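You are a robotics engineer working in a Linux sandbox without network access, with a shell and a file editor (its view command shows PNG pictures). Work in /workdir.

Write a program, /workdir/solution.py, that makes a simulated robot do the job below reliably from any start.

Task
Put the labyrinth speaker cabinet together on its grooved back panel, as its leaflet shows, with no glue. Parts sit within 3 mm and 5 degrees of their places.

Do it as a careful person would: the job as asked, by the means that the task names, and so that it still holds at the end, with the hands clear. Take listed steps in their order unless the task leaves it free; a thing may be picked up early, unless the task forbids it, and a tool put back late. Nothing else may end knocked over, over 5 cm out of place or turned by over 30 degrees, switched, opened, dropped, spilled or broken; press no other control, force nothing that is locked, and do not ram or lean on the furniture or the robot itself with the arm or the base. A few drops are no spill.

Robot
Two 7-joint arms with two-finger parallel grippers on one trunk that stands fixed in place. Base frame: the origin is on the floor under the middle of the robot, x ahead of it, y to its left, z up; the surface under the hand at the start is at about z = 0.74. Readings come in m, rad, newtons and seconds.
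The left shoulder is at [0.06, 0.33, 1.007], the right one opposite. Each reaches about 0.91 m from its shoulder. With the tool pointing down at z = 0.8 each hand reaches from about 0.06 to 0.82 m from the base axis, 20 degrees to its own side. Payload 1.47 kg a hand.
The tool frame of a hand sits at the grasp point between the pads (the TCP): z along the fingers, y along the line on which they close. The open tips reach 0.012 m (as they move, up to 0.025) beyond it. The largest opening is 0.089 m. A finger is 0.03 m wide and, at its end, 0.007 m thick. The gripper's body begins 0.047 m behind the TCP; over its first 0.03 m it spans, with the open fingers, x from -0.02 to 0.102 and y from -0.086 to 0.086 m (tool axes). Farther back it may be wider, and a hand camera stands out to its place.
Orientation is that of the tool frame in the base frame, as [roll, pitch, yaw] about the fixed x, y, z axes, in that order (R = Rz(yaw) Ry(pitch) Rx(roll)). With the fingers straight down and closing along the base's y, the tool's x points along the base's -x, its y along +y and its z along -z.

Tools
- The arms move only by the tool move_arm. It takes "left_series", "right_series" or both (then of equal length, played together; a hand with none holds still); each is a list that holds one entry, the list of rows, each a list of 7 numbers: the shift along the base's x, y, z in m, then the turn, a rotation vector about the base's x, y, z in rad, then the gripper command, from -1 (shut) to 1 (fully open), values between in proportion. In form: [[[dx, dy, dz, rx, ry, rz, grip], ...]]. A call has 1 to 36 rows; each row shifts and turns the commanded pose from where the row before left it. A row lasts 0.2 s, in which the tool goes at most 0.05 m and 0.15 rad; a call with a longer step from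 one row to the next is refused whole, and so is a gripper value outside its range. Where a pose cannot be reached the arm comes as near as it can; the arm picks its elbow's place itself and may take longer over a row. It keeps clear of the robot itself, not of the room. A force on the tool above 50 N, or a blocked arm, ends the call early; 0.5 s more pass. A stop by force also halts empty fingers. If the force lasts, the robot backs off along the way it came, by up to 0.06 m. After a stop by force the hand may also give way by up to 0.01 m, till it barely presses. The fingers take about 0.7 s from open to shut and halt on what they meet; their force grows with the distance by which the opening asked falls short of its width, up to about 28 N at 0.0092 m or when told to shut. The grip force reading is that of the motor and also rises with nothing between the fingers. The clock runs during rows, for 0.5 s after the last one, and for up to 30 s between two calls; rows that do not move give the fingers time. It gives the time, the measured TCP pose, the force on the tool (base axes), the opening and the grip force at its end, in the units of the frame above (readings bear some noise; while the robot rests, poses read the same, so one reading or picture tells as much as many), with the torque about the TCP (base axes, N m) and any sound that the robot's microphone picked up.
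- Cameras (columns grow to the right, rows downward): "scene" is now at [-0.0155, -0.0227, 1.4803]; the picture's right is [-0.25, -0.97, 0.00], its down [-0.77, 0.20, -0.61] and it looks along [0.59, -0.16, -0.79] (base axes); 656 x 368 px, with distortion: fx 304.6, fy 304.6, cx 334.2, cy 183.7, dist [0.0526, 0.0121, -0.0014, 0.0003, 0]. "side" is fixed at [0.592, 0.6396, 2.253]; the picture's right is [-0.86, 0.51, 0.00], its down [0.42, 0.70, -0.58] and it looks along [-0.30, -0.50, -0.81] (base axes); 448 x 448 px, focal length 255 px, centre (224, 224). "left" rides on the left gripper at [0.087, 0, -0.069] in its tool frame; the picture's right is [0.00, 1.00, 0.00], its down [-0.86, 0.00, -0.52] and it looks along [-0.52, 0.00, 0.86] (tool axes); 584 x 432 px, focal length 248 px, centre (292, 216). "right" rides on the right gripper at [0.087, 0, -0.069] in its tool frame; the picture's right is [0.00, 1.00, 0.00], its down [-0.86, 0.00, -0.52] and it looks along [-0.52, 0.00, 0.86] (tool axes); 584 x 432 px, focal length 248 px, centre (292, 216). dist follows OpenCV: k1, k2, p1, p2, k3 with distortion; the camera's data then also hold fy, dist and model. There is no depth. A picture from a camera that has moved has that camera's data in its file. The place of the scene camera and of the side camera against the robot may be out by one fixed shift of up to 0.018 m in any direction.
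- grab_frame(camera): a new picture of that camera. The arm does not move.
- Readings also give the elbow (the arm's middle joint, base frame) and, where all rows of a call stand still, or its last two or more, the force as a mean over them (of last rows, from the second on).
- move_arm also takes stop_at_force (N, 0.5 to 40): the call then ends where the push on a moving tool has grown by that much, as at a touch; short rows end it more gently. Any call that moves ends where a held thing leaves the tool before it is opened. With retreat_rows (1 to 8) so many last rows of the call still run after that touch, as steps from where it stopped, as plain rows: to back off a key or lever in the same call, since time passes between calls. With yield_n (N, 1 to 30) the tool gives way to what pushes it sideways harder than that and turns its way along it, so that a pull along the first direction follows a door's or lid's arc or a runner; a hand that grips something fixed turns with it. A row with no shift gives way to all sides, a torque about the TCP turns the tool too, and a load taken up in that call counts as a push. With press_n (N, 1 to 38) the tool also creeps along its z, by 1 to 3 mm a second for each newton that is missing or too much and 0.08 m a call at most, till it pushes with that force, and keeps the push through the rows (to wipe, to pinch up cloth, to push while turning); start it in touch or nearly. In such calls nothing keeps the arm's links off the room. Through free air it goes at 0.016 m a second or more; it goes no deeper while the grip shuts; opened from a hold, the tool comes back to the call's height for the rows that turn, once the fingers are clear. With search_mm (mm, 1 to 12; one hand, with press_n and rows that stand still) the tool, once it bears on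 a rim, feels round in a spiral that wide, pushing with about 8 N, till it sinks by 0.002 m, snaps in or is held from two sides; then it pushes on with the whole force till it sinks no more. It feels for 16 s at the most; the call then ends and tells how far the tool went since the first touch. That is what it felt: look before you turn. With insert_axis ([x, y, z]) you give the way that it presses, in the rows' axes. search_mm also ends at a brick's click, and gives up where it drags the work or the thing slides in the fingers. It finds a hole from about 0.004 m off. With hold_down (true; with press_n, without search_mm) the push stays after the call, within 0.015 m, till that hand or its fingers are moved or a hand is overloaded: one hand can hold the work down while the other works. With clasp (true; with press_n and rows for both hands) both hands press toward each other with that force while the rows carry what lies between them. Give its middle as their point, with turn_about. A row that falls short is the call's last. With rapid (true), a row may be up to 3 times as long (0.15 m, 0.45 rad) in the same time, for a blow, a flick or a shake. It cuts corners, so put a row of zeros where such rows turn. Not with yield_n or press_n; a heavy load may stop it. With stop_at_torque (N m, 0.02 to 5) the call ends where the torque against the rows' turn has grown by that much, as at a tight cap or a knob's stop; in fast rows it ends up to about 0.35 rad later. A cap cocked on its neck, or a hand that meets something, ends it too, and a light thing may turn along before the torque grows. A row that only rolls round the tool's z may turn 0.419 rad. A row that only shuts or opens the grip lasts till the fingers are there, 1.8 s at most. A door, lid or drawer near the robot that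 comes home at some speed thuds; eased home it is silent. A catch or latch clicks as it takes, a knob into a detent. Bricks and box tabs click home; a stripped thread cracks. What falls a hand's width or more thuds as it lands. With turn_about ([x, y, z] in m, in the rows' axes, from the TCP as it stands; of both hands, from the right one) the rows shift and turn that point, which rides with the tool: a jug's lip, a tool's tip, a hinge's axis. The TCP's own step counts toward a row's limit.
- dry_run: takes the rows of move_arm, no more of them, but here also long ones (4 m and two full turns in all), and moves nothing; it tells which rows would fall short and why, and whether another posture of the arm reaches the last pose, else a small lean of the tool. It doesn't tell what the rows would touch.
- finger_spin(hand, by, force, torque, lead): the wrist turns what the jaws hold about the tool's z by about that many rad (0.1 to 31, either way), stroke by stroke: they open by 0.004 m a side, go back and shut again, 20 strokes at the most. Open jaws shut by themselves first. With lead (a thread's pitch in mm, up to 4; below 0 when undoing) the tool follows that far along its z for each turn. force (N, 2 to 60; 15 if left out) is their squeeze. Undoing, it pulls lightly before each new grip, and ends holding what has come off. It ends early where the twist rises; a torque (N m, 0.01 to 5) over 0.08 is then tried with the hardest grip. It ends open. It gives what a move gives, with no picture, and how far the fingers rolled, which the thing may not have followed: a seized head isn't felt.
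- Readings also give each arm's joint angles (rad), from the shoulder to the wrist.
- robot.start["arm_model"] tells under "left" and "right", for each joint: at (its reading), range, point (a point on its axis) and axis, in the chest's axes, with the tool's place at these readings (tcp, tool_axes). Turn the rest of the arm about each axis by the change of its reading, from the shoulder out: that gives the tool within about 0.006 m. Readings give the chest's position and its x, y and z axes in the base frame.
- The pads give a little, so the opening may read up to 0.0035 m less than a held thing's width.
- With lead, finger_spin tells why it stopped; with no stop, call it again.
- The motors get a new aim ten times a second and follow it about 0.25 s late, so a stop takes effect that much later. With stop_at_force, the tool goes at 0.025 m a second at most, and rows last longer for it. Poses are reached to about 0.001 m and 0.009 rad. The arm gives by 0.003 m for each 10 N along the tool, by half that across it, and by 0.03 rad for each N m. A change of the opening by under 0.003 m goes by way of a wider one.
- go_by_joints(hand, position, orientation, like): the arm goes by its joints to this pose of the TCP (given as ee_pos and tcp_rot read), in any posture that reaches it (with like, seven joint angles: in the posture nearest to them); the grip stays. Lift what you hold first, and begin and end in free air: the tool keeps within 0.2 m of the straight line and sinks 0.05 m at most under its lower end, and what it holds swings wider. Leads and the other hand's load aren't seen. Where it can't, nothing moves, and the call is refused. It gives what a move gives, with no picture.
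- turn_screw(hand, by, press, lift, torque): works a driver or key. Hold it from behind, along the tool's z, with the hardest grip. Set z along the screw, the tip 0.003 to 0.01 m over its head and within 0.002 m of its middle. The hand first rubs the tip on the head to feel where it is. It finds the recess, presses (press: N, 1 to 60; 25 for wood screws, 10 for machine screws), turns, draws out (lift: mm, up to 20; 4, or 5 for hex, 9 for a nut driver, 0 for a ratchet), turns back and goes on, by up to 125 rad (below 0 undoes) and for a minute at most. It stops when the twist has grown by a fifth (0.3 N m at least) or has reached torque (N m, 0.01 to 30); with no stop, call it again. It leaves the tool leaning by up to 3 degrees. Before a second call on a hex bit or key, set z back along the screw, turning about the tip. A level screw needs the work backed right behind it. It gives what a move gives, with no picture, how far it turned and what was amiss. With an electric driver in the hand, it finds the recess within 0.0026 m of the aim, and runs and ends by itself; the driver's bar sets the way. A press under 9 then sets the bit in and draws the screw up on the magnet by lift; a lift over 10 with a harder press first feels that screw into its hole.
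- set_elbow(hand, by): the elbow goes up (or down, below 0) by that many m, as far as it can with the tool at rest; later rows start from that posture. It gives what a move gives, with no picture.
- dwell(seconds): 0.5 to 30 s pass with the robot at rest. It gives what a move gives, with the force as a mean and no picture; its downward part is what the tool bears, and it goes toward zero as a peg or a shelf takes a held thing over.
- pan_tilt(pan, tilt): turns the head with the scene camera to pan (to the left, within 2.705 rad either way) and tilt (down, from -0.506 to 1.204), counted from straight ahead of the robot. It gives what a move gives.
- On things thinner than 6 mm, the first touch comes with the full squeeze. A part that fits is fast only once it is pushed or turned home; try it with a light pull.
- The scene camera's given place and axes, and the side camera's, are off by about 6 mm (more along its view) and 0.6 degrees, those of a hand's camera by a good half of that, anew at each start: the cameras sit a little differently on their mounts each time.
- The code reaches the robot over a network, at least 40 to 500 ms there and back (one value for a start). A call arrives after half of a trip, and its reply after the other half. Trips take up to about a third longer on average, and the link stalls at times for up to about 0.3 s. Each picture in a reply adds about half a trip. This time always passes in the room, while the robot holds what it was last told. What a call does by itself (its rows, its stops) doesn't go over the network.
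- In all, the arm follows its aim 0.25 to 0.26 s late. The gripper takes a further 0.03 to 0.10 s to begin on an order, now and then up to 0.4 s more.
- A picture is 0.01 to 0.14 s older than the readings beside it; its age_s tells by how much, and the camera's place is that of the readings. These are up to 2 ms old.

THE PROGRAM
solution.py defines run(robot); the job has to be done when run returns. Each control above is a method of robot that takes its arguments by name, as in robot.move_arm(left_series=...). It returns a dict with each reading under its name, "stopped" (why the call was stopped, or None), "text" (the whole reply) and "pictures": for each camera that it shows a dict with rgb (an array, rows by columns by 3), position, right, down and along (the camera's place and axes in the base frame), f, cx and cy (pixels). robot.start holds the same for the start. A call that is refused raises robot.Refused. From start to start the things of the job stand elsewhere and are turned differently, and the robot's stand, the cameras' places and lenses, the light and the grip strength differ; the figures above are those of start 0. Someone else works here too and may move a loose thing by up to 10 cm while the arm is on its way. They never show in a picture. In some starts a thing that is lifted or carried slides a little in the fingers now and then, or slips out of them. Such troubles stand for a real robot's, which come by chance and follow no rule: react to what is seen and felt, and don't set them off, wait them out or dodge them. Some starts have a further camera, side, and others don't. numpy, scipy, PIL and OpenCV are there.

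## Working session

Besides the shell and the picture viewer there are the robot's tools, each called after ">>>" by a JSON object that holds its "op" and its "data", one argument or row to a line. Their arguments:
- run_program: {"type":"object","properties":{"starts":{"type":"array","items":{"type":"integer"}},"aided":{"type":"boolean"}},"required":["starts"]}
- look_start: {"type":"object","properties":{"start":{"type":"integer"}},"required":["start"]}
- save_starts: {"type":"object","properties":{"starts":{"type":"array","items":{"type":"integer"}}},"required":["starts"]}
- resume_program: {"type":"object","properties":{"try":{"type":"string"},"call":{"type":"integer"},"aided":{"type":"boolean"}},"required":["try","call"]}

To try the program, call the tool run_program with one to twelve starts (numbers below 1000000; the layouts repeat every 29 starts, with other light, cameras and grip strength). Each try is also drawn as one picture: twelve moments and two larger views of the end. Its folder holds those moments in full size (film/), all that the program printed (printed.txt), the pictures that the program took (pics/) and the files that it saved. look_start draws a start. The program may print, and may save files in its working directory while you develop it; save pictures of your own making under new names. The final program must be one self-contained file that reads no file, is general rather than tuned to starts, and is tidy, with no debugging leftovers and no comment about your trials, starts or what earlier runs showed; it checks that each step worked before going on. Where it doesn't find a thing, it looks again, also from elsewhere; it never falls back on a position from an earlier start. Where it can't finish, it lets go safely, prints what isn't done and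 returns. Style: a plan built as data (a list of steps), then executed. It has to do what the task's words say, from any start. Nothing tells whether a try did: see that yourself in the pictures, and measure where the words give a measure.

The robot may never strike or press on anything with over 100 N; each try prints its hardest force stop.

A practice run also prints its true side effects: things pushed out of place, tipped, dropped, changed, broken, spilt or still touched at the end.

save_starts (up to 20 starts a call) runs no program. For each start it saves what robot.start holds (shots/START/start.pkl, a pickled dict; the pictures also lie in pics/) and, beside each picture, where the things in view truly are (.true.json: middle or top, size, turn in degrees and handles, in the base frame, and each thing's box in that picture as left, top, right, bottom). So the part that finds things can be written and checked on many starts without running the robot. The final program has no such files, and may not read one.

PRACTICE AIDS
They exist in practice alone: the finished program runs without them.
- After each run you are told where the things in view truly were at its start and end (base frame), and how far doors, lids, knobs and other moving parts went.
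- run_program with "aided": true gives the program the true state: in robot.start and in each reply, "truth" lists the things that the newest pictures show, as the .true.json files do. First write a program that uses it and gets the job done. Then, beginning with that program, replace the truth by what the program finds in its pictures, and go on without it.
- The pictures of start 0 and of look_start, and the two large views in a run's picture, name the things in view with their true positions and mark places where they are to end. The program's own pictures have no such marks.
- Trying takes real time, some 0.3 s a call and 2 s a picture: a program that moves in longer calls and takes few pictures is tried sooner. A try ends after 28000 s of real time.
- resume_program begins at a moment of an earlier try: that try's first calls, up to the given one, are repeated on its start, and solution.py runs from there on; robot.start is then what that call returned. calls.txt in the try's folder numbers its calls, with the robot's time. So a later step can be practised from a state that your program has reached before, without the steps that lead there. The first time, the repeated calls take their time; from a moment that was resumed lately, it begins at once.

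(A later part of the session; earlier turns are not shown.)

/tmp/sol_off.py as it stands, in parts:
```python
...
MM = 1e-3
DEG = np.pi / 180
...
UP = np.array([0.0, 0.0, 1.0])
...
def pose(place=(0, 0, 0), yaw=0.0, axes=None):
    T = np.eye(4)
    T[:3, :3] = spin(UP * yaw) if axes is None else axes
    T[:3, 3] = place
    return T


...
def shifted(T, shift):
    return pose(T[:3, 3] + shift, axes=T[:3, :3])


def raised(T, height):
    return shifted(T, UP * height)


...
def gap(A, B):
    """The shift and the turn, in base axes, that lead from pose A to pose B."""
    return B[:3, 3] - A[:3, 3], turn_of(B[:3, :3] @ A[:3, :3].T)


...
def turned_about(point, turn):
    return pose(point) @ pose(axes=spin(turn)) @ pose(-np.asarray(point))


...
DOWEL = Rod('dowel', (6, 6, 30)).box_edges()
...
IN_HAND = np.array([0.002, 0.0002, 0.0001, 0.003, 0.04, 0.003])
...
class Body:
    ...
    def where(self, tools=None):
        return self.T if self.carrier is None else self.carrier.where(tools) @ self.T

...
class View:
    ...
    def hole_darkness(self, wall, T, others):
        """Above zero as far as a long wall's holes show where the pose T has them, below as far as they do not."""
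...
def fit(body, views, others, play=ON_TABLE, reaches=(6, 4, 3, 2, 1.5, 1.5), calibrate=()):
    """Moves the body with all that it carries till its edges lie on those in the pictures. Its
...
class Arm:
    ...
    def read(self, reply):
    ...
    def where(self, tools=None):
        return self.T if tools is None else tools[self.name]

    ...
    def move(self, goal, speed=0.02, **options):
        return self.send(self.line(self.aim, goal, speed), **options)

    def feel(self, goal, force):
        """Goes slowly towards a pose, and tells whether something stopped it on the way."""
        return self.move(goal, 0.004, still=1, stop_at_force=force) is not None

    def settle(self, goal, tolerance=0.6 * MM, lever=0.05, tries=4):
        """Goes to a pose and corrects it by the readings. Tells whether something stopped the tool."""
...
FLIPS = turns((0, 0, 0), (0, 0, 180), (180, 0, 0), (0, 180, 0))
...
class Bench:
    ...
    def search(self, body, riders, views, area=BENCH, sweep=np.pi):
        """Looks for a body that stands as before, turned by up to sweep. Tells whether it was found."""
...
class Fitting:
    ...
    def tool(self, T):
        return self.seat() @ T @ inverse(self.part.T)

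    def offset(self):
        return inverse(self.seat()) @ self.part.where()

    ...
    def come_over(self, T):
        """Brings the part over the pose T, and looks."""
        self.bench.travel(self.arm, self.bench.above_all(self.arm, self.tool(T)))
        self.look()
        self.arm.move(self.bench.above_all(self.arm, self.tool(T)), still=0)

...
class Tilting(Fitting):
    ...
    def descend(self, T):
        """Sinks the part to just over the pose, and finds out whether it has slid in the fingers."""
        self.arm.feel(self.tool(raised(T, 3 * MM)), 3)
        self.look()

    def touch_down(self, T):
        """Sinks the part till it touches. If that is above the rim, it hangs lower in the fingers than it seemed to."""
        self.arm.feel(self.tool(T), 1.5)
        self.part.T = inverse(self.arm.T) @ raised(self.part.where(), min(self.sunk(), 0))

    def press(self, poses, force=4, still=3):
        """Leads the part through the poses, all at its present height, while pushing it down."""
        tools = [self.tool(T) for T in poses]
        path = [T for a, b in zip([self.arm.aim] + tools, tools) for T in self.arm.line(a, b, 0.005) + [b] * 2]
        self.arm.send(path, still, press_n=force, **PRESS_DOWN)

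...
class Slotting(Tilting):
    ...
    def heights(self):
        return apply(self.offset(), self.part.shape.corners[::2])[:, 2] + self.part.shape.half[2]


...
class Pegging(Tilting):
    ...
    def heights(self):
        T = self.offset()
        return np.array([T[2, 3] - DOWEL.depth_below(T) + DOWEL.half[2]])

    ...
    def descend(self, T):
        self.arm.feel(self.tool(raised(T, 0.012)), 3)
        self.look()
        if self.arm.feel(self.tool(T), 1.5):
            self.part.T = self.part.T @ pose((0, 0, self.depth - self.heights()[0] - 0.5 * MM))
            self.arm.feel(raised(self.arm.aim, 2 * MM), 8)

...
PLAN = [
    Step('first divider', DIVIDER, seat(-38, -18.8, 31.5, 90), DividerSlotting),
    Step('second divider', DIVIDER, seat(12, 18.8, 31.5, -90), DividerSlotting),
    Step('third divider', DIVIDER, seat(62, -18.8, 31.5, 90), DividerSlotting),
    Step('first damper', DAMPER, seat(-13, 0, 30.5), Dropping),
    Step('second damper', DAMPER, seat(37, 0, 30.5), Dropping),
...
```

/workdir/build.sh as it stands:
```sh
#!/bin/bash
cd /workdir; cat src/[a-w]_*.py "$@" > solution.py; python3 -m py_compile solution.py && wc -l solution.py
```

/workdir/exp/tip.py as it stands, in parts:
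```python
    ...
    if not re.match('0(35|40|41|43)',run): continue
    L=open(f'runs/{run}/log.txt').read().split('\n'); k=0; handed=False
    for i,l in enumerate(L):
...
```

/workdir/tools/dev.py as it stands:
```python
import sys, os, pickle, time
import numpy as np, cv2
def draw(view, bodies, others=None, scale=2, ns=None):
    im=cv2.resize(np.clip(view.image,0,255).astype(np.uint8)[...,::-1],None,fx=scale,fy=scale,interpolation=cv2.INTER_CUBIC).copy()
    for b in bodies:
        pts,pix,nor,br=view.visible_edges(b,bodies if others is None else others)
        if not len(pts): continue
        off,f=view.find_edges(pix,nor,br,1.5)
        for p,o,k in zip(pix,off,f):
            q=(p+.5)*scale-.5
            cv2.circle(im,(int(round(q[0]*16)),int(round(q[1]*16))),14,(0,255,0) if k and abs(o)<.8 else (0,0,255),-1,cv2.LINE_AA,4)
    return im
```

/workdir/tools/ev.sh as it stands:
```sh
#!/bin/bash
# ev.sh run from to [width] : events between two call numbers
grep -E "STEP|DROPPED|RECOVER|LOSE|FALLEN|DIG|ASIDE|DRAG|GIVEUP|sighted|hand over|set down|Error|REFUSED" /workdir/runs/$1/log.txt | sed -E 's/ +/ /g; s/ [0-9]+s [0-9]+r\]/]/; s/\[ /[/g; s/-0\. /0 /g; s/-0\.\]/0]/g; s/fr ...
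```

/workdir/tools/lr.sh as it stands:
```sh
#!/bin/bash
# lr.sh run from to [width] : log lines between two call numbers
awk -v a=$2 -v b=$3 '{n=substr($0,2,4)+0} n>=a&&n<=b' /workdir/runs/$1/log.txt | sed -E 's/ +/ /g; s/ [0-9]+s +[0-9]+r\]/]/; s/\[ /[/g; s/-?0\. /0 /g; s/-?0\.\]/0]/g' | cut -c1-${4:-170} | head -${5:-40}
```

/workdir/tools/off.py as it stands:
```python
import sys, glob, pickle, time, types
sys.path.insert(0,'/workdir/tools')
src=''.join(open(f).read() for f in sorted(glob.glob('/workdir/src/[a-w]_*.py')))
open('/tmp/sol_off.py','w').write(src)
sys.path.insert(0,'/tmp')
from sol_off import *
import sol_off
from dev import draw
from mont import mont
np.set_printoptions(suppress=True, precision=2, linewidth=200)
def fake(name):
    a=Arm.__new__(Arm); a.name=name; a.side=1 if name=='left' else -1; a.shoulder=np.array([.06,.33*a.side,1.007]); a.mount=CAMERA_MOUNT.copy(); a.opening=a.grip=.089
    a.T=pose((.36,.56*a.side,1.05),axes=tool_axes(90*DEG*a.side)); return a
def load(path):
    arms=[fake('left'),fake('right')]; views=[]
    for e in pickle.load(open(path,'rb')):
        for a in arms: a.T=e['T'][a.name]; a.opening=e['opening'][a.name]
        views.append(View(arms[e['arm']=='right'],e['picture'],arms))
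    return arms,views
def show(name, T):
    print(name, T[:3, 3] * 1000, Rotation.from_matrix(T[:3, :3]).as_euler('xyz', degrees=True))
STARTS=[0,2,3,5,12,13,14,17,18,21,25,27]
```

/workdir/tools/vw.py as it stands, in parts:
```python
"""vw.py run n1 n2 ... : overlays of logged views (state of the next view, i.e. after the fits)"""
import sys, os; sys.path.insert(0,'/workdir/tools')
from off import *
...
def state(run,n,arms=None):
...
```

```bash
cd /workdir && python - <<'E'
import pickle,numpy as np
np.set_printoptions(suppress=True,precision=1)
out=pickle.load(open('exp/tip.pkl','rb'))
for name,f in (('first look',lambda o:o[2]==1),('second look',lambda o:o[2]==2)):
  for h in (False,True):
    a=np.array([o[4:8] for o in out if f(o) and o[3]==h]); print(name,h,len(a)); print(np.percentile(a,[0,5,25,50,75,95,100],axis=0).T)
print(' | '.join(f"{o[0][9:]} v{o[1]} k{o[2]} {'H' if o[3] else ''} {o[4]:.1f} {o[6]:.1f}" for o in out if o[2]>2 or (o[2]==2 and (abs(o[4]+1.2)>1.2 or abs(o[6]+1)>1.2))))
E
```

```text
first look False 59
[[-11.5  -6.6  -2.6  -1.6   4.7   8.9   9.5]
 [  0.5   1.8   3.9   7.5  12.2  19.3  27.6]
 [ -5.6  -3.1  -2.3  -2.   -1.4  -0.3   4.7]
 [  5.1   8.1  14.1  18.3  22.3  27.9  29.5]]
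first look True 8
[[-4.1 -4.  -3.3 -2.5  4.4  8.2  9.5]
 [ 2.   3.9  9.4 10.4 13.4 19.7 21.6]
 [-3.9 -2.9 -1.  -0.7  0.4  1.   1.1]
 [ 8.9 10.4 14.2 16.2 22.6 29.1 32. ]]
second look False 57
[[-11.3  -6.7  -2.2  -1.2   2.9   6.2   8.8]
 [  0.7   2.8   7.7  11.9  17.8  24.1  28. ]
 [ -5.5  -3.1  -2.3  -1.9  -1.4  -0.3   1.4]
 [  5.6   7.3  13.6  17.4  22.1  27.7  31.5]]
second look True 8
[[-3.9 -3.6 -2.5 -1.3  1.3  6.4  7.4]
 [ 3.1  4.   8.5 13.1 17.2 18.3 18.6]
 [-3.9 -3.  -1.  -0.6  0.4  1.   1.1]
 [10.6 11.3 13.7 15.9 23.9 27.3 29.1]]
54 v66 k2  -6.0 0.2 | 54 v69 k2  -1.6 -2.4 | 54 v72 k2  2.9 -2.1 | 54 v75 k2  -6.6 -1.9 | 55 v72 k2  -1.3 -2.6 | 55 v78 k2  -1.3 -2.3 | 56 v78 k2  5.3 -0.2 | 56 v84 k2  -2.9 -1.4 | 56 v87 k2  1.6 -0.8 | 57 v65 k2  -2.7 -1.7 | 57 v68 k2  6.1 -2.1 | 57 v71 k2  6.2 -1.9 | 57 v74 k2  6.2 -2.3 | 58 v68 k2  4.2 -0.5 | 58 v71 k2  4.8 -1.5 | 58 v74 k2  -2.8 -1.2 | 58 v77 k2  -2.5 -1.6 | 70 v69 k2  2.8 -1.9 | 70 v72 k2  4.0 -1.8 | 70 v75 k2  -1.2 -2.8 | 70 v78 k2  -7.2 -1.5 | 75 v66 k2  3.4 -2.4 | 75 v72 k2  -2.7 -1.1 | 220 v74 k2  1.6 -2.2 | 220 v77 k2  4.1 -1.2 | 220 v80 k2  6.4 -1.4 | 220 v83 k2  -1.2 -2.5 | 224 v66 k2  0.0 -3.3 | 224 v75 k2  -2.5 -2.3 | 228 v67 k2  -5.9 1.4 | 228 v70 k2  -6.7 -2.3 | 228 v76 k2  -1.0 -2.5 | 230 v77 k2  8.8 -2.4 | 230 v80 k2  1.5 -1.2 | 204 v105 k2  -0.7 -3.0 | 204 v108 k2  -1.1 -2.6 | 204 v615 k2 H -3.1 0.3 | 204 v621 k2 H -3.9 0.8 | 210 v97 k2  -1.9 -2.3 | 210 v161 k2  -0.9 -3.1 | 210 v205 k2 H -0.9 -3.9 | 214 v241 k2 H 4.5 -0.6 | 214 v304 k2 H 0.2 -0.7 | 214 v307 k2  -2.9 -1.8 | 214 v320 k2 H 7.4 1.1 | 222 v101 k2  5.4 -1.1 | 222 v104 k2  6.7 -1.2 | 222 v120 k3 H -4.2 -1.9 | 222 v121 k4 H -7.6 -3.2 | 222 v122 k5 H -9.3 -4.2 | 222 v123 k6 H -9.5 -5.6 | 222 v124 k7 H -9.5 -7.2 | 222 v361 k3 H -3.4 -1.4 | 222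 v362 k4 H -5.2 -2.2 | 222 v363 k5 H -5.9 -2.4 | 222 v364 k6 H -7.7 -3.3 | 222 v365 k7 H -9.5 -4.3 | 222 v370 k2  -11.3 -5.5 | 222 v371 k3  8.9 -6.9 | 222 v372 k4  5.8 -8.5 | 303 v66 k2  4.8 -1.5 | 303 v69 k2  0.2 -2.0 | 303 v75 k2  -3.3 -0.3
```

```bash
cd /workdir && ls runs/043_start303/state_* | tr '\n' ' '; cat > exp/peg1.py <<'E'

# ================= experiment: capture range of pegging
class Trial(Pegging):
    def tilted(self, side, station, height):
        along, pitch, *across = station
        corner = DOWEL.half * (side, 0, -1)
        return pose((side * along * MM, sum(across) * MM, self.depth + height)) @ turned_about(corner, (0, side * pitch * DEG, 0))

    def attempt(self, side, aside, force):
        arm = self.arm
        def target(station, height):
            return shifted(self.tilted(side, station, height), np.r_[aside, 0] * MM)
        arm.move(self.tool(target(self.stations[0], 0.016)), still=0)
        self.descend(target(self.stations[0], 2 * MM))
        arm.settle(self.tool(target(self.stations[0], 2 * MM)), self.precision, 0.02)
        self.touch_down(target(self.stations[0], -5 * MM))
        touch = self.offset()[1, 3] * 1e3
        self.press([target(s, -self.sunk()) for s in self.stations[1:]], force)
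        sunk = self.sunk()
        if sunk > 3 * MM: self.press([np.eye(4) @ pose((0, 0, self.heights()[0]))], 4)
        arm.feel(raised(arm.aim, max(self.sunk(), 0) + 6 * MM), 12)
        return sunk > 3 * MM, touch

    def put(self, entry):
        side = self.sides[entry]
        self.come_over(self.tilted(side, self.stations[0], 6 * MM))
        for name, stations, force in VARIANTS:
            self.stations = stations; out = []
            for aside in ASIDES:
                ok, touch = self.attempt(side, aside, force)
                out.append(f'{aside}:{"ok" if ok else "MISS"}({touch:.1f})')
                if not ok:
                    again = self.attempt(side, (0, 0), force)[0]
                    if not again: out.append('LOST'); print(name, *out); raise RuntimeError('lost')
            print(name, *out)
        raise RuntimeError('end')

exec(open('/workdir/exp/variants.py').read())
for _s in PLAN:
    if _s.shape is DOWEL: _s.fitting = Trial
Bench.clear_hands = lambda self: None
E
cat > exp/variants.py <<'E'
ASIDES = [(0, 0), (0, 0.6), (0, -0.6), (0, 1), (0, -1), (1.5, 0), (-1.5, 0), (0, 1.5), (0, -1.5), (1, 1), (-1, -1)]
VARIANTS = [('wiggle', ((-2, 16), (-0.5, 16, 1.2), (0, 16, -1.2), (0.7, 16, 1.2), (0.7, 16, -1.2), (0.7, 16), (0.3, 0), (0, 0)), 4),
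            ('now', ((-2, 16), (0.7, 16), (0.3, 0), (0, 0)), 4)]
E
ls runs/043_start303/state_*_9.pkl | head -1 | sed 's#^#/workdir/#' > exp/resume.txt; cat exp/resume.txt; ./build.sh exp/trace.py exp/peg1.py
```

```text
runs/043_start303/state_0055_0.pkl runs/043_start303/state_0087_1.pkl runs/043_start303/state_0120_2.pkl runs/043_start303/state_0149_3.pkl runs/043_start303/state_0177_4.pkl runs/043_start303/state_0226_5.pkl runs/043_start303/state_0259_6.pkl runs/043_start303/state_0289_7.pkl runs/043_start303/state_0326_8.pkl runs/043_start303/state_0360_9.pkl runs/043_start303/state_0397_10.pkl runs/043_start303/state_0431_11.pkl runs/043_start303/state_0467_12.pkl runs/043_start303/state_0498_13.pkl runs/043_start303/state_0544_8.pkl runs/043_start303/state_0581_8.pkl runs/043_start303/state_0614_9.pkl runs/043_start303/state_0753_14.pkl /workdir/runs/043_start303/state_0360_9.pkl
2508 solution.py
```

>>> {"op": "resume_program", "data": {
  "try": "043_start303",
  "call": 360,
  "aided": true
}}

```text
start 303: the program ran to its end; ended at 1723 s after 534 calls; force stops 0; side effects: lb side1 is still touched; picture: runs/045_start303/film.png
truly, at the start (base frame, m): grooved back panel middle [0.499, -0.15, 0.747], turned -53.0 degrees; long wall middle [0.708, 0.165, 0.778], turned -80.0 degrees; long wall middle [0.669, 0.158, 0.778], turned -80.0 degrees; short wall middle [0.63, 0.151, 0.778], turned -80.0 degrees; short wall middle [0.59, 0.144, 0.778], turned -80.0 degrees; walnut divider middle [0.551, 0.137, 0.778], turned -80.0 degrees; walnut divider middle [0.511, 0.13, 0.778], turned -80.0 degrees; walnut divider middle [0.472, 0.122, 0.778], turned -80.0 degrees; foam damper middle [0.704, -0.058, 0.763], turned -25.0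 degrees; foam damper middle [0.775, 0.163, 0.763], turned 175.0 degrees; short dowel middle [0.72, -0.244, 0.764], turned -84.0 degrees; short dowel middle [0.724, -0.28, 0.764], turned -84.0 degrees; short dowel middle [0.728, -0.315, 0.764], turned -84.0 degrees; short dowel middle [0.732, -0.351, 0.764], turned -84.0 degrees; bamboo baffle middle [0.543, -0.473, 0.774], turned -76.0 degrees; yellow capacitor middle [0.36, -0.805, 0.75], turned -6.0 degrees
truly, at the end (base frame, m): grooved back panel middle [0.498, -0.149, 0.747], turned -53.0 degrees; long wall middle [0.553, -0.107, 0.779], turned -53.0 degrees; long wall middle [0.427, -0.191, 0.861], turned -53.0 degrees; short wall middle [0.565, -0.235, 0.779], turned 37.0 degrees; short wall middle [0.433, -0.062, 0.779], turned 37.0 degrees; walnut divider middle [0.522, -0.21, 0.779], turned -143.0 degrees; walnut divider middle [0.521, -0.148, 0.779], turned -143.0 degrees; walnut divider middle [0.461, -0.13, 0.779], turned -143.0 degrees; foam damper middle [0.491, -0.14, 0.778], turned -53.0 degrees; foam damper middle [0.521, -0.18, 0.778], turned 127.0 degrees; short dowel middle [0.354, -0.129, 0.743], turned -176.0 degrees; bamboo baffle middle [0.543, -0.473, 0.774], turned -76.0 degrees; panel rest middle [0.542, -0.468, 0.754], turned -76.0 degrees; blue terminal pack middle [0.48, -0.805, 0.75], turned -3.0 degrees; yellow capacitor middle [0.36, -0.805, 0.75], turned -6.0 degrees; green resistor pack middle [0.435, -0.885, 0.749], turned 6.0 degrees
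first dowel: the dowel is not in its hole
first long wall: the long wall is upside down
first long wall: the long wall is upside down
first long wall: the long wall is upside down
first long wall: the long wall is upside down
first long wall: the long wall is upside down
first long wall: the long wall is upside down
first long wall: the long wall is upside down
first long wall: the long wall is upside down
first long wall: the long wall is upside down
Cannot go on: the long wall is upside down
Not done: first long wall, first dowel, second dowel, third dowel, fourth dowel, baffle
```

```bash
cd /workdir; tools/lr.sh 045_start303 360 410 170 34; tools/ev.sh 045_start303 400 900 170 | head -40
```

```text
[360] STEP first dowel
[360] pick dowel right at [720.3 -243.1 764. ] [0 0 96.1] grasp [0 0 27.2] [180 0 180] spare 0.058 wrist 1.7
[365] fit dowel block v[1] r5 sup 0.74/238 moved [-0.1 -1.3 0 ] [0 0 -0.1] -> [726. -298.1 750 ] [0 0 96.]
[365] fit dowel block v[1] r14 sup 0.74/238 moved [-0.1 -1.3 0 ] [0 0 -0.1] -> [726. -298.1 750 ] [0 0 96.]
[365] fit dowel block v[1] r8 sup 0.17/241 moved [-0.4 0.7 0 ] [0 0 -3.5] -> [735.6 -296. 750 ] [0 0 92.5]
[365] fit dowel block v[1] r8 sup 0.09/255 moved [-0.3 0.9 0 ] [0 0 -1.8] -> [732.8 -288.8 750 ] [0 0 94.3]
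[365] fit dowel block v[1] r8 sup 0.45/255 moved [-1. -3. 0] [0 0 -0.1] -> [725. -289.7 750 ] [0 0 96.]
[365] fit dowel block v[1] r8 sup 0.27/237 moved [3.9 -8.3 0 ] [0 0 -3.6] -> [722.9 -298. 750 ] [0 0 92.5]
[365] fit dowel block v[1] r8 sup 0.10/258 moved [2.3 14.4 0 ] [0 0 -2.6] -> [718.4 -282.3 750 ] [0 0 93.4]
[365] fit dowel block v[1] r8 sup 0.23/237 moved [-0.4 5.8 0 ] [0 0 -3.3] -> [718.6 -298.1 750 ] [0 0 92.7]
[365] fit dowel block v[1] r8 sup 0.62/206 moved [0.9 -1. 0 ] [0 0 0.1] -> [726.9 -307.8 750 ] [0 0 96.2]
[365] fit dowel block v[1] r8 sup 0.24/240 moved [-2. 7.6 0 ] [0 0 1.2] -> [731. -296.2 750 ] [0 0 97.3]
[369] holds 6.0 F [0 -0.1 0.1] q [0.1 0.9 0 1.2 0 1. 1.6]
[370] move enter 1 value 0.1
[374] fit back panel v[2] r5 sup 0.83/928 moved [-0.4 0.3 0 ] [0 0 -0.1] -> [497.4 -147.9 747.5] [0 0 -52.9]
[374] fit dowel hole v[2] r4 sup 0.80/44 moved [0.2 -0.1 0 ] [0 0 0] 
[378] fit back panel v[3] r5 sup 0.82/882 moved [0.1 -0.2 0 ] [0 0 0] -> [497.6 -148.1 747.5] [0 0 -52.9]
[378] fit dowel hole v[3] r4 sup 0.76/38 moved [0.2 -0.2 0 ] [0 0 0] 
[379] dowel in hand [0.1 0 27.7] [180 0.1 180 ] hole [0.2 -0.2]
[383] move_arm right {'stop_at_force': 1.5} [-1.9 1.1 15. ] [-0.2 -16.3 0 ] F [0.9 -0.3 1.3] op 6.0 ['stopped in row 3 (right hand): the force on the tool changed by as m
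[384] move_arm right {'press_n': 4} [-0.4 -0.1 -0.1] [0.2 0.1 0.3] F [-0.6 0.1 3.1] op 6.0 [] 
[385] move_arm right {'press_n': 4} [-0.3 -0.2 -0.2] [0 -0.1 -0.2] F [-0.9 1.3 4.1] op 6.0 [] 
[389] fit back panel v[4] r5 sup 0.81/881 moved [-0.1 -0.1 0 ] [0 0 0] -> [497.5 -148.2 747.5] [0 0 -52.9]
[389] fit dowel hole v[4] r4 sup 0.76/38 moved [0.1 0 0 ] [0 0 0] 
[390] dowel in hand [0.1 0 27.7] [-180 0.1 -180 ] hole [0.1 0 ]
[396] move_arm right {'stop_at_force': 1.5} [-1.9 2.1 15. ] [0.2 -16.3 -0.3] F [-0.2 0.2 1.3] op 6.0 ['stopped in row 3 (right hand): the force on the tool changed by as 
[397] move_arm right {'press_n': 4} [-0.8 -0.1 2.3] [0.1 0.1 0.1] F [-1. 1.6 0.9] op 6.0 [] 
[398] move_arm right {'press_n': 4} [-0.1 0.6 0 ] [0.1 0.1 0.1] F [-1.6 1.8 2.8] op 6.0 [] 
[402] fit back panel v[5] r5 sup 0.79/890 moved [0.1 0 0 ] [0 0 0] -> [497.6 -148.2 747.5] [0 0 -52.9]
[402] fit dowel hole v[5] r4 sup 0.78/40 moved [0.2 0.2 0 ] [0 0 0] 
[403] dowel in hand [0.1 0 27.7] [-180 0.1 -180 ] hole [0.2 0.2]
[409] move_arm right {'stop_at_force': 1.5} [-3.6 0.5 14.6] [0.2 -16.2 0.3] F [-0.3 0 0 ] op 6.0 ['stopped in row 3 (right hand): the force on the tool changed by as muc'
[410] move_arm right {'press_n': 4} [-0.2 -1. 0.9] [0.1 0.1 0.1] F [-1. 1.9 1. ] op 6.0 [] 
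[471] Astray the dowel is not in its hole
[490] sighted [13, 14, 15] True [353.9 -130.1 743. ] [97.5 -90. 0. ] [10.5] TRUE [354. -129. 743.] yaw -176.0 tilt 90
[490] FALLEN dowel v[10, 11, 12] -> [353.9 -130.1 743. ] [97.5 -90. 0. ] 10s ('flat', 0.83) TRUE [354. -129. 743.] yaw -176.0 tilt 90
[490] STEP first long wall
[504] Trouble the long wall is upside down
[516] move hand over [479.9 300. 869.4] [-180. -45.1 -90. ] value 30.8
[532] move hand over [465.7 296.3 869.2] [0 -44.7 -61.4] value 14.9
[554] Trouble the long wall is upside down
[567] move hand over [466.5 294.7 867.2] [-180. -45. -61.4] value 30.8
[583] move hand over [480. 299.7 869.6] [0. -45. -90.] value 14.5
[603] Trouble the long wall is upside down
[614] move hand over [479.9 300. 869.2] [-179.9 -45.1 -90. ] value 30.8
[629] move hand over [465.6 296.4 869.2] [0 -45.1 -61.4] value 14.9
[649] Trouble the long wall is upside down
[660] move hand over [480. 299.7 868.8] [180. -45.6 -90. ] value 30.8
[677] move hand over [465.5 296.6 869.4] [0. -45. -61.4] value 14.9
[698] Trouble the long wall is upside down
[710] move hand over [480. 299.8 869.4] [-180. -45.1 -90. ] value 30.8
[725] move hand over [465.6 296.3 869.3] [0 -44.9 -61.4] value 14.9
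[746] Trouble the long wall is upside down
[759] move hand over [480. 299.5 868.4] [-180. -45.9 -90. ] value 30.7
[774] move hand over [465.5 296.6 869.1] [0. -44.9 -61.4] value 14.9
[796] Trouble the long wall is upside down
[808] move hand over [480. 299.6 868.2] [180. -45.8 -90. ] value 30.8
[823] move hand over [465.8 296. 869. ] [0. -45. -61.4] value 14.9
[843] Trouble the long wall is upside down
[856] move hand over [480. 298.9 867.8] [-180. -45.5 -90. ] value 30.8
[872] move hand over [465.5 296.5 869.1] [0 -45. -61.4] value 14.9
```

```bash
cd /workdir && tools/lr.sh 045_start303 411 504 190 200 | grep -vE "r8 sup|r14 sup|fit back panel" | cut -c1-200 | tail -42
```

```text
[411] move_arm right {'press_n': 4} [-0.1 0.3 -0.1] [0.1 0.1 0.1] F [-2.1 0.6 4. ] op 6.0 [] 
[415] fit dowel hole v[6] r4 sup 0.89/38 moved [0.2 0.3 0 ] [0 0 0] 
[416] dowel in hand [0.1 0 27.7] [-180 0.1 -180 ] hole [0.2 0.3]
[422] move_arm right {'stop_at_force': 1.5} [-2.5 0.5 14.9] [-0.1 -15.6 0 ] F [-0.3 0.8 0.3] op 6.0 ['stopped in row 3 (right hand): the force on the tool changed by as muc'] 
[423] move_arm right {'press_n': 4} [-0.4 0.7 0.4] [0 0.1 0 ] F [-2.1 1.4 1. ] op 6.0 [] 
[424] move_arm right {'press_n': 4} [0 0.6 -0.3] [0.1 0.2 0.1] F [-2.6 2.1 4.6] op 6.0 [] 
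[428] fit dowel hole v[7] r4 sup 0.78/37 moved [0.2 0.1 0 ] [0 0 0] 
[429] dowel in hand [0.1 0 27.7] [-180 0.1 -180 ] hole [0.2 0.1]
[435] move_arm right {'stop_at_force': 1.5} [-3.7 -0.8 12.6] [0.1 -16. -0.1] F [0.1 0.1 0 ] op 6.0 ['stopped in row 3 (right hand): the force on the tool changed by as muc'] 
[436] move_arm right {'press_n': 4} [-0.2 -0.6 -0.4] [0.3 -0.1 0 ] F [-1.1 1.1 3. ] op 6.0 [] 
[437] move_arm right {'press_n': 4} [-0.1 -0.5 -0.3] [-0.3 0.1 0 ] F [-0.8 1.1 4. ] op 6.0 [] 
[441] fit dowel hole v[8] r4 sup 0.82/40 moved [0.2 -0.1 0 ] [0 0 0] 
[442] dowel in hand [0.1 0 27.7] [-180 0.1 -180 ] hole [0.2 -0.1]
[448] move_arm right {'stop_at_force': 1.5} [-0.1 -0.3 15.2] [0.4 -16. -0.1] F [-0.2 0 1. ] op 6.0 ['stopped in row 3 (right hand): the force on the tool changed by as muc'] 
[449] move_arm right {'press_n': 4} [1. -0.4 0.7] [0 -0.1 0.1] F [-1.5 2.2 1.3] op 6.0 [] 
[450] move_arm right {'press_n': 4} [0.8 0 -0.4] [0 -0.2 0.1] F [-0.8 -0.6 3.6] op 6.0 [] 
[454] fit dowel hole v[9] r4 sup 0.78/36 moved [0.1 0.1 0 ] [0 0 0] 
[455] dowel in hand [0.1 0 27.7] [-180 0.1 -180 ] hole [0.1 0.1]
[460] move_arm right {'stop_at_force': 1.5} [-3. -1.1 11.8] [0 -16.2 0 ] F [-0.4 0.4 0.3] op 6.0 ['stopped in row 3 (right hand): the force on the tool changed by as muc'] 
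[461] move_arm right {'press_n': 4} [-2.4 0.1 6.6] [0 0.1 0.1] F [-0.3 0 3.5] op 6.0 [] 
[462] move_arm right {'press_n': 4} [-1.1 -0.4 2.3] [0 0.2 0.1] F [-1.6 2.3 1.2] op 5.7 [] 
[464] move_arm right {} [-2.8 1. 32.6] [0 -16.2 0 ] F [-0.5 -1.3 0.5] op 0.0 ['stopped in row 3 (right hand): the held thing left the tool; the comma'] 
[471] RECOVER Astray the dowel is not in its hole
[471] LOSE dowel [392.1 -123. 808. ] [0 0 -52.8]
[485] go_by_joints right {} [335.4 -150.5 980.1] [179.8 -0.1 49.5] F [-0.2 0.4 0.6] op 88.8 [] [0.6 -0.5 0 2.5 0 1.2 -0.3]
[490] sighted [13, 14, 15] True [353.9 -130.1 743. ] [97.5 -90 0 ] [10.5] TRUE [354. -129. 743.] yaw -176.0 tilt 90
[490] FALLEN dowel v[10, 11, 12] from [392.1 -123. 808. ] [0 0 -52.8] -> [353.9 -130.1 743. ] [97.5 -90 0 ] 10s ('flat', 0.83) TRUE [354. -129. 743.] yaw -176.0 tilt 90
[490] POSTURE long wall v[10, 11, 12] [0.2 -69.2 31.5] [0 0 180] -> [0.7 -68.2 37.7] [0.3 0 179.7]
[490] audit [10, 11, 12] bac0.80/2938 baf0.93/364 rac0.74/452 div0.87/266 div0.73/255 div0.96/178 sho0.94/233 sho0.85/237 lon0.72/534 lon0.96/384 dow0.78/65 dam0.81/135 dam0.93/109 dow0.63/1
[490] STEP first long wall
[490] pick long wall left at [444.4 -190.7 785.2] [0.5 0 127. ] grasp [0 0 29.2] [180 0 180] spare 0.075 wrist 0.11
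[494] go_by_joints left {} [446.3 -189.8 980.1] [179.4 0 -53.1] F [0.5 -0.3 -0.5] op 29.6 [] [1. 0.7 0 1.1 0 1.4 0 ]
[496] fit long wall v[16] r5 sup 0.70/188 moved [0 -0.1 0 ] [0 0 -0.1] 
[500] holds 11.9 F [-0.4 -0.2 0.4] q [0.9 0.8 0 1.4 0 1. 0 ]
[501] move enter 0 value 0.0
[504] hold long wall v[17] moved [0 -0.1 0 ] [0 -0.1 0 ] sup 0.80
[504] RECOVER Trouble the long wall is upside down
```

```bash
cd /workdir && python tools/vw.py 045_start303 17 17r && cat > exp/hd2.py <<'E'
import sys,re; sys.path.insert(0,'/workdir/tools')
from vw import *
for run in sorted(os.listdir('runs')):
    if not re.match('0(35|40|41|43|45)',run): continue
    out=[]
    for m in re.finditer(r'hold long wall v\[(\d+)\]',open(f'runs/{run}/log.txt').read()):
        v,B,arms=state(run,int(m.group(1))); d=[b for b in B if isinstance(b.carrier,Arm)][0]
        fit(d,[v],B,IN_HAND,(8,5,3,2,1.5))
        out.append('%s:%.2f/%.2f'%(m.group(1),*[v.hole_darkness(d,d.where(v.tools)@f,B) for f in FLIPS[::2]]))
    print(run,*[o.replace('/0.00','') for o in out[:10]])
E
python exp/hd2.py
```

```text
035_start54 55:0.35 56:0.35 60:0.00 61:0.00
035_start55 54:0.34 55:0.34 63:0.00 64:0.00
035_start56 61:0.34 62:0.34 72:0.17 73:0.17
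035_start57 54:-0.31 55:0.20 59:0.00 60:0.00
035_start58 57:0.34 58:0.34 62:0.00 63:0.00
035_start70 56:0.34 58:0.35 59:0.35 63:0.00 64:0.00
035_start75 55:0.35 56:0.35 60:0.17 61:0.17
035_start79
040_start220 63:0.35 64:0.35 68:0.16 69:0.16
040_start224 55:0.35 56:0.35 60:0.32 61:0.32
040_start228 56:0.35 57:0.35 61:0.00 62:0.00
040_start230 60:0.34 61:0.34 65:0.00 66:0.00
041_start204 82:0.35 92:0.35 93:0.35 97:0.35 99:0.34 100:0.34 161:0.00 343:0.32 495:0.00 496:0.00
041_start210 86:0.35 87:0.35 91:0.00 92:0.00
041_start214 65:0.35 66:0.35 70:0.00 71:0.00 212:0.35 232:0.35 233:0.35 251:0.00 288:0.00 289:0.00
041_start222 77:0.00 78:0.00 95:0.00 96:0.00 392:-0.17 496:-0.27 504:0.33 505:0.32
043_start303 55:0.35 56:0.35 60:0.00 61:0.00 88:0.00 90:0.00 91:0.00
045_start303 17:-2.74 25:-0.20 33:0.35 41:-0.18 49:0.35 57:-0.15 65:-0.54 73:-0.16 81:-0.14
```

View /workdir/view/m0.png

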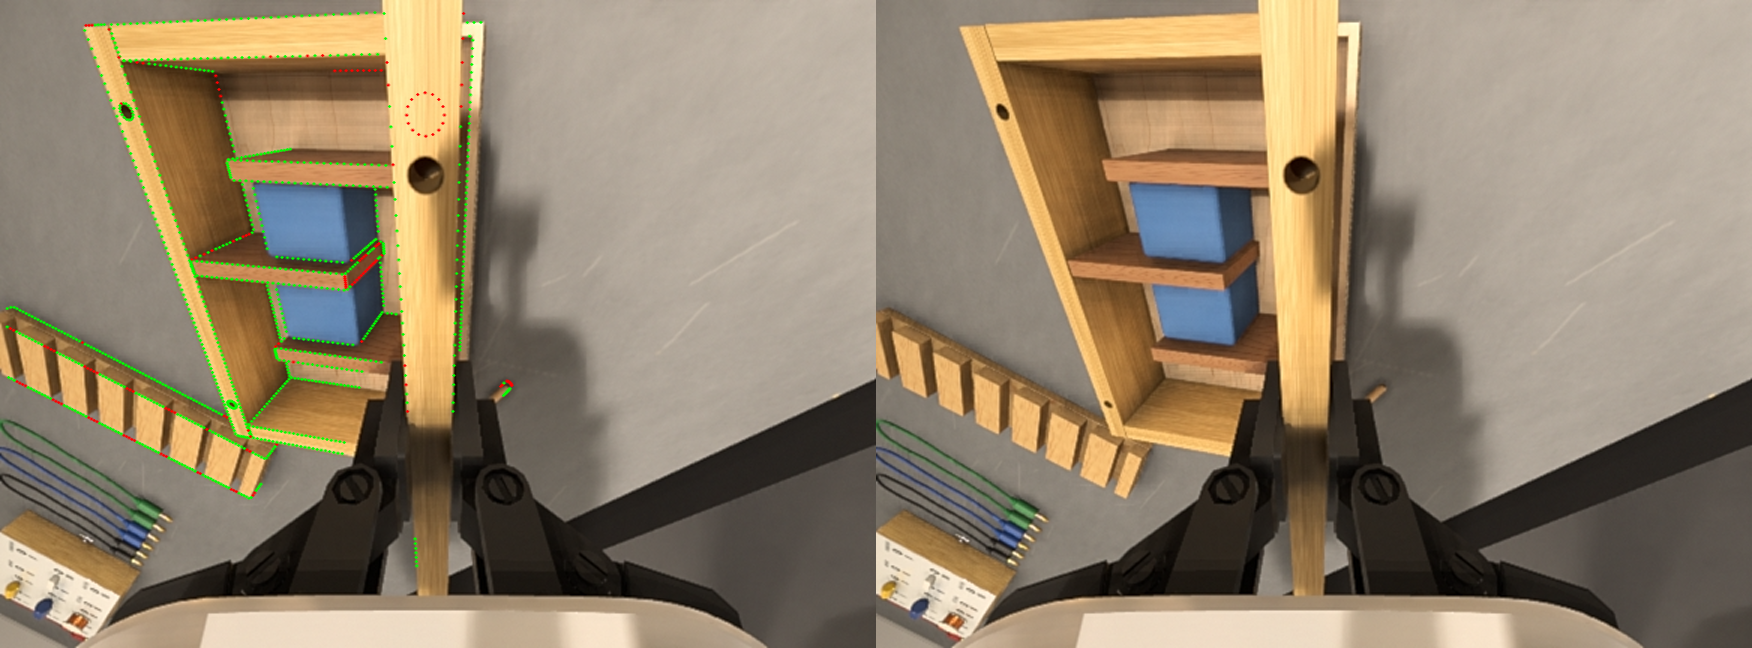

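```bash
cd /workdir && grep -E "hold long wall" runs/045_start303/log.txt | sed -E 's/ +/ /g' | cut -c1-140 | head -14; cat > exp/hd3.py <<'E'
import sys,re; sys.path.insert(0,'/workdir/tools')
from vw import *
run=sys.argv[1]
for n in map(int,sys.argv[2:]):
    v,B,arms=state(run,n); d=[b for b in B if isinstance(b.carrier,Arm)][0]; before=d.T
    print('view',n)
    for slide in (0,4,8,12):
      for pitch in (0,-5,5,-10,10):
        d.T=turned_about((0,0,.012),(0,pitch*DEG,0))@shifted(before,UP*slide*MM)
        r=fit(d,[v],B,IN_HAND,(8,5,3,2,1.5,1.5)); s,t=gap(before,d.T)
        if r.merit>0.55: print(slide,pitch,'merit %.2f sup %.2f n %d'%(r.merit,r.support,r.count),s*1e3,t/DEG,'%.2f'%v.hole_darkness(d,d.where(v.tools),B))
E
python exp/hd3.py 045_start303 17 33
```

```text
[ 504 789s 502r] hold long wall v[17] moved [ 0. -0.1 -0. ] [-0. -0.1 -0. ] sup 0.80
[ 525 839s 558r] hold long wall v[21, 22] moved [2.8 0.1 2.1] [ 0. -0.7 -0.1] sup 0.83
[ 542 884s 608r] hold long wall v[23, 24] moved [-3.7 0.3 -0. ] [-0.1 1.5 -0.2] sup 0.77
[ 554 909s 627r] hold long wall v[25] moved [-0.1 -0. 6. ] [-0. -0.1 -0.1] sup 0.78
[ 576 962s 675r] hold long wall v[29, 30] moved [-1.8 -0.1 -0. ] [-0. -0.3 0.1] sup 0.81
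[ 592 1002s 711r] hold long wall v[31, 32] moved [ 3.3 -0. -0. ] [-0.1 1.6 -0. ] sup 0.73
[ 603 1025s 730r] hold long wall v[33] moved [ 0.3 -0.2 -0. ] [-0.1 -0.1 0. ] sup 0.80
[ 623 1073s 778r] hold long wall v[37, 38] moved [-1.4 0. -0. ] [-0. -0.2 0. ] sup 0.83
[ 638 1112s 812r] hold long wall v[39, 40] moved [-0.8 0.1 -0.2] [ 0. -0.2 -0.1] sup 0.81
[ 649 1135s 829r] hold long wall v[41] moved [0.2 0. 0.5] [ 0. -1.2 -0.1] sup 0.71
[ 669 1186s 877r] hold long wall v[45, 46] moved [-0.6 -0. 0. ] [-0. 0.7 0.1] sup 0.90
[ 686 1230s 916r] hold long wall v[47, 48] moved [-3.4 -0.2 -0. ] [0.1 1.2 0.3] sup 0.89
[ 698 1255s 934r] hold long wall v[49] moved [-0.6 -0. 0.7] [-0. -0.4 -0.1] sup 0.81
[ 719 1308s 985r] hold long wall v[53, 54] moved [ 6.5 -0. 7.5] [-0. 0.2 0. ] sup 0.85
view 17
0 0 merit 0.73 sup 0.80 n 79 [ 0.   -0.12 -0.01] [-0.05 -0.11 -0.03] -2.74
0 -5 merit 0.73 sup 0.81 n 77 [-1.08 -0.12 -0.09] [-0.04 -0.47 -0.04] -2.39
0 -10 merit 0.67 sup 0.78 n 76 [-1.78 -0.1  -0.3 ] [-0.03 -0.94 -0.06] -2.16
view 33
0 0 merit 0.71 sup 0.84 n 79 [-2.28 -0.15 -0.01] [-0.06  0.04  0.01] 0.35
0 -5 merit 0.66 sup 0.80 n 79 [ 0.26 -0.15 -0.11] [-0.05 -0.49 -0.01] -1.21
0 5 merit 0.69 sup 0.85 n 79 [-2.01 -0.15 -0.04] [-0.06  0.38  0.01] 0.35
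0 -10 merit 0.63 sup 0.79 n 78 [-0.74 -0.13 -0.27] [-0.05 -0.94 -0.02] -0.28
0 10 merit 0.66 sup 0.88 n 77 [-3.63 -0.15 -0.18] [-0.06  1.38  0.03] 0.35
4 -10 merit 0.55 sup 0.68 n 81 [-3.64 -0.06  3.61] [-0.02  1.9  -0.07] 0.35
```

```bash
cd /workdir && python - <<'E'
import glob,re,numpy as np
T,F=[],[]
for f in sorted(glob.glob('runs/0[234]*/log.txt')):
    for l in open(f):
        m=re.search(r'sighted \[([\d, ]+)\] (True|False) \[([^]]*)\] \[[^]]*\] \[([^]]*)\] TRUE \[([^]]*)\]',l)
        if not m or m.group(2)=='False' or len(m.group(1).split(','))<3: continue
        p,t=[np.array(m.group(i).split(),float) for i in (3,5)]
        (T if np.linalg.norm(p-t)<8 else F).append((round(float(m.group(4))/10,2),int(p[2]),f[5:8]))
print('true',[x[:2] for x in sorted(T)]); print('false',[x for x in sorted(F)])
E
tools/ev.sh 041_start210 560 900 200 | head -30
```

```text
true [(0.48, 763), (0.51, 758), (0.63, 763), (0.76, 758), (0.78, 758), (0.8, 755), (0.83, 743), (0.86, 758), (0.87, 758), (0.89, 743), (0.89, 743), (0.89, 743), (0.91, 743), (0.91, 758), (0.91, 758), (0.92, 743), (0.92, 743), (0.93, 758), (0.97, 758), (0.99, 743), (1.03, 743), (1.03, 755), (1.03, 755), (1.05, 743), (1.05, 743), (1.05, 743), (1.05, 743), (1.05, 743), (1.05, 743), (1.05, 743), (1.05, 743), (1.05, 743), (1.05, 743), (1.05, 743), (1.05, 743), (1.05, 743), (1.05, 743), (1.05, 743), (1.05, 743), (1.05, 743), (1.05, 743), (1.05, 743), (1.05, 743), (1.05, 743), (1.05, 743), (1.05, 743), (1.05, 743), (1.05, 743), (1.05, 743), (1.05, 743), (1.05, 743), (1.05, 755)]
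false [(0.42, 758, '031'), (0.42, 763, '041'), (0.42, 775, '041'), (0.43, 743, '031'), (0.43, 757, '030'), (0.43, 758, '041'), (0.43, 770, '041'), (0.44, 775, '030'), (0.44, 803, '031'), (0.45, 758, '031'), (0.45, 758, '041'), (0.45, 770, '030'), (0.45, 770, '041'), (0.45, 770, '041'), (0.45, 774, '030'), (0.46, 758, '031'), (0.46, 758, '041'), (0.47, 758, '031'), (0.47, 758, '031'), (0.47, 774, '030'), (0.47, 775, '041'), (0.47, 775, '041'), (0.48, 758, '031'), (0.48, 758, '031'), (0.48, 758, '041'), (0.48, 763, '030'), (0.48, 775, '041'), (0.49, 758, '031'), (0.49, 775, '041'), (0.49, 799, '031'), (0.49, 803, '031'), (0.49, 803, '041'), (0.49, 812, '041'), (0.5, 758, '031'), (0.5, 758, '041'), (0.5, 774, '030'), (0.5, 775, '041'), (0.5, 787, '041'), (0.5, 810, '041'), (0.51, 758, '041'), (0.51, 806, '041'), (0.51, 812, '041'), (0.53, 758, '041'), (0.53, 770, '030'), (0.54, 812, '041'), (0.54, 812, '041'), (0.55, 758, '031'), (0.55, 758, '031'), (0.57, 755, '031'), (0.57, 758, '041'), (0.59, 755, '030'), (0.59, 765, '041'), (0.64, 758, '041'), (0.65, 755, '030'), (0.69, 759, '041')]
[563] DROPPED dowel [723. -213.2 857.1] [-0.1 0. -113.6] in panel [207.1 144.2 109.6]
[563] Astray the dowel has left the fingers
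[572] FALLEN dowel v[99, 100, 101] -> [18. 0. 14.] [0. 0. 0.] 0s ('flat', -0.27) TRUE [733. -284. 764.] yaw -83.0 tilt 0
[572] STEP second dowel
[584] Trouble the dowel does not come between the fingers
[584] LOSE dowel [724.4 -212.5 764. ] [0 0. -113.3]
[604] sighted [106, 107, 108] True [775.5 -261.6 743. ] [97.9 -90. 0. ] [10.3] TRUE [777. -263. 743.] yaw -173.0 tilt 90
[604] FALLEN dowel v[103, 104, 105] -> [775.5 -261.6 743. ] [97.9 -90. 0. ] 12s ('flat', 0.92) TRUE [777. -263. 743.] yaw -173.0 tilt 90
[607] sighted [109] True [776. -261.7 743. ] [-82.7 -90. 0. ] [10.5] TRUE [777. -263. 743.] yaw -173.0 tilt 90
[614] Trouble the dowel does not come between the fingers
[614] LOSE dowel [776. -261.7 743. ] [-82.7 -90. 0. ]
[634] sighted [114, 115, 116] True [777. -262.4 743. ] [97.4 -90. 0. ] [10.5] TRUE [778. -263. 743.] yaw -172.0 tilt 90
[634] FALLEN dowel v[111, 112, 113] -> [777. -262.4 743. ] [97.4 -90. 0. ] 11s ('flat', 1.05) TRUE [778. -263. 743.] yaw -172.0 tilt 90
[637] sighted [117] True [777.1 -262.1 743. ] [98.4 -90. 0. ] [10.5] TRUE [778. -263. 743.] yaw -172.0 tilt 90
[644] Trouble the dowel does not come between the fingers
[644] LOSE dowel [777.1 -262.1 743. ] [98.4 -90. 0. ]
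[664] sighted [122, 123, 124] True [778.1 -263.6 743. ] [97.6 -90. 0. ] [10.5] TRUE [778. -263. 743.] yaw -172.0 tilt 90
[664] FALLEN dowel v[119, 120, 121] -> [778.1 -263.6 743. ] [97.6 -90. 0. ] 10s ('flat', 1.05) TRUE [778. -263. 743.] yaw -172.0 tilt 90
[667] sighted [125] True [777.6 -262.4 743. ] [98.3 -90. 0. ] [10.5] TRUE [778. -263. 743.] yaw -172.0 tilt 90
[674] Trouble the dowel does not come between the fingers
[674] LOSE dowel [777.6 -262.4 743. ] [98.3 -90. 0. ]
[694] sighted [130, 131, 132] True [777.6 -263.7 743. ] [97.4 -90. 0. ] [10.5] TRUE [778. -263. 743.] yaw -172.0 tilt 90
[694] FALLEN dowel v[127, 128, 129] -> [777.6 -263.7 743. ] [97.4 -90. 0. ] 12s ('flat', 1.05) TRUE [778. -263. 743.] yaw -172.0 tilt 90
[697] sighted [133] True [777.6 -263.1 743. ] [98. -90. 0.] [10.5] TRUE [778. -263. 743.] yaw -172.0 tilt 90
[704] Trouble the dowel does not come between the fingers
[704] LOSE dowel [777.6 -263.1 743. ] [98. -90. 0.]
[724] sighted [138, 139, 140] True [777.6 -263.1 743. ] [98.4 -90. 0. ] [10.5] TRUE [778. -263. 743.] yaw -172.0 tilt 90
[724] FALLEN dowel v[135, 136, 137] -> [777.6 -263.1 743. ] [98.4 -90. 0. ] 11s ('flat', 1.05) TRUE [778. -263. 743.] yaw -172.0 tilt 90
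[727] sighted [141] True [777.4 -262.8 743. ] [97.9 -90. 0. ] [10.5] TRUE [778. -263. 743.] yaw -172.0 tilt 90
[734] Trouble the dowel does not come between the fingers
```

```bash
cd /workdir && tools/lr.sh 041_start210 604 860 200 400 | grep -E "pick dowel|move_arm" | cut -c1-210 | head -24; python tools/vw.py 041_start210 106 107 109 110
```

```text
[604] pick dowel right at [775.5 -261.6 743. ] [97.9 -90 0 ] grasp [22.2 0 19. ] [0 -90 0] spare 0.007 wrist -1.49
[612] move_arm right {'stop_at_force': 6} [774.1 -242.5 793.9] [-180 0.1 97.2] F [-0.3 0.5 0 ] op 18.5 ['stopped in row 4 (right hand): the force on the tool changed by as muc'] 
[634] pick dowel right at [777. -262.4 743. ] [97.4 -90 0 ] grasp [21.4 7. 0 ] [90 0 -90] spare 0.012 wrist 0.06
[642] move_arm right {'stop_at_force': 6} [769.4 -263.4 789.5] [-180 -0.5 8.5] F [-0.3 -0.1 0 ] op 37.9 ['stopped in row 5 (right hand): the force on the tool changed by as muc'] 
[664] pick dowel right at [778.1 -263.6 743. ] [97.6 -90 0 ] grasp [21.4 7. 0 ] [90 0 -90] spare 0.011 wrist 0.06
[672] move_arm right {'stop_at_force': 6} [771.9 -262.8 787. ] [180 -0.6 8.5] F [0.2 -0.3 -0.8] op 37.8 ['stopped in row 5 (right hand): the force on the tool changed by as muc'] 
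[694] pick dowel right at [777.6 -263.7 743. ] [97.4 -90 0 ] grasp [21.4 7. 0 ] [90 0 -90] spare 0.011 wrist 0.06
[702] move_arm right {'stop_at_force': 6} [770.9 -265.1 779.3] [179.8 -0.6 8.2] F [-0.7 -0.1 -0.4] op 37.5 ['stopped in row 7 (right hand): the force on the tool changed by as muc'] 
[724] pick dowel right at [777.6 -263.1 743. ] [98.4 -90 0 ] grasp [21.4 7. 0 ] [90 0 -90] spare 0.011 wrist 0.05
[732] move_arm right {'stop_at_force': 6} [771.9 -263.8 775.5] [-179.9 -0.8 7.9] F [-0.7 0 0.9] op 38.1 ['stopped in row 9 (right hand): the force on the tool changed by as muc'] 
[754] pick dowel right at [777.6 -262.8 743. ] [98.6 -90 0 ] grasp [21.4 7. 0 ] [90 0 -90] spare 0.011 wrist 0.04
[762] move_arm right {'stop_at_force': 6} [772.8 -264. 775.9] [179.9 -0.4 7.6] F [0 -0.6 -0.9] op 37.7 ['stopped in row 9 (right hand): the force on the tool changed by as muc'] 
[784] pick dowel right at [777.9 -263.7 743. ] [97.2 -90 0 ] grasp [21.4 7. 0 ] [90 0 -90] spare 0.011 wrist 0.07
[792] move_arm right {'stop_at_force': 6} [774.5 -263.5 768.2] [179.8 -0.9 8.9] F [-0.6 0.9 0.2] op 38.6 ['stopped in row 10 (right hand): the force on the tool changed by as mu'] 
[798] pick dowel right at [728.8 -248. 764. ] [0 0.1 96.6] grasp [0 0 27.2] [180 0 180] spare 0.05 wrist 1.68
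[820] move_arm right {'stop_at_force': 1.5} [2.4 0.2 12.2] [-0.4 16.2 -0.1] F [0.2 0.7 0.3] op 6.0 ['stopped in row 3 (right hand): the force on the tool changed by as muc'] 
[821] move_arm right {'press_n': 4} [-0.2 0.6 -0.1] [0.4 -0.1 -0.2] F [-0.5 0.4 3.1] op 6.0 [] 
[822] move_arm right {'press_n': 9} [0 1.6 -0.4] [0.6 0.2 -0.2] F [-1.3 -0.3 8.1] op 6.0 [] 
[828] move_arm right {'stop_at_force': 3} [650 -90.9 847.4] [-179.9 -0.2 -91.1] F [0.5 0.1 0.8] op 0.0 ['stopped in row 6 (right hand): the force on the tool changed by as muc'] 
[829] move_arm right {'press_n': 8} [651.4 -90.7 847. ] [-179.5 0.2 -91.1] F [-0.5 -0.5 6.8] op 0.0 [] 
[830] pick dowel right at [732.7 -284. 764. ] [0 0.1 96.7] grasp [3.8 0 26.8] [180 -12. 180] spare 0.078 wrist 1.17
```

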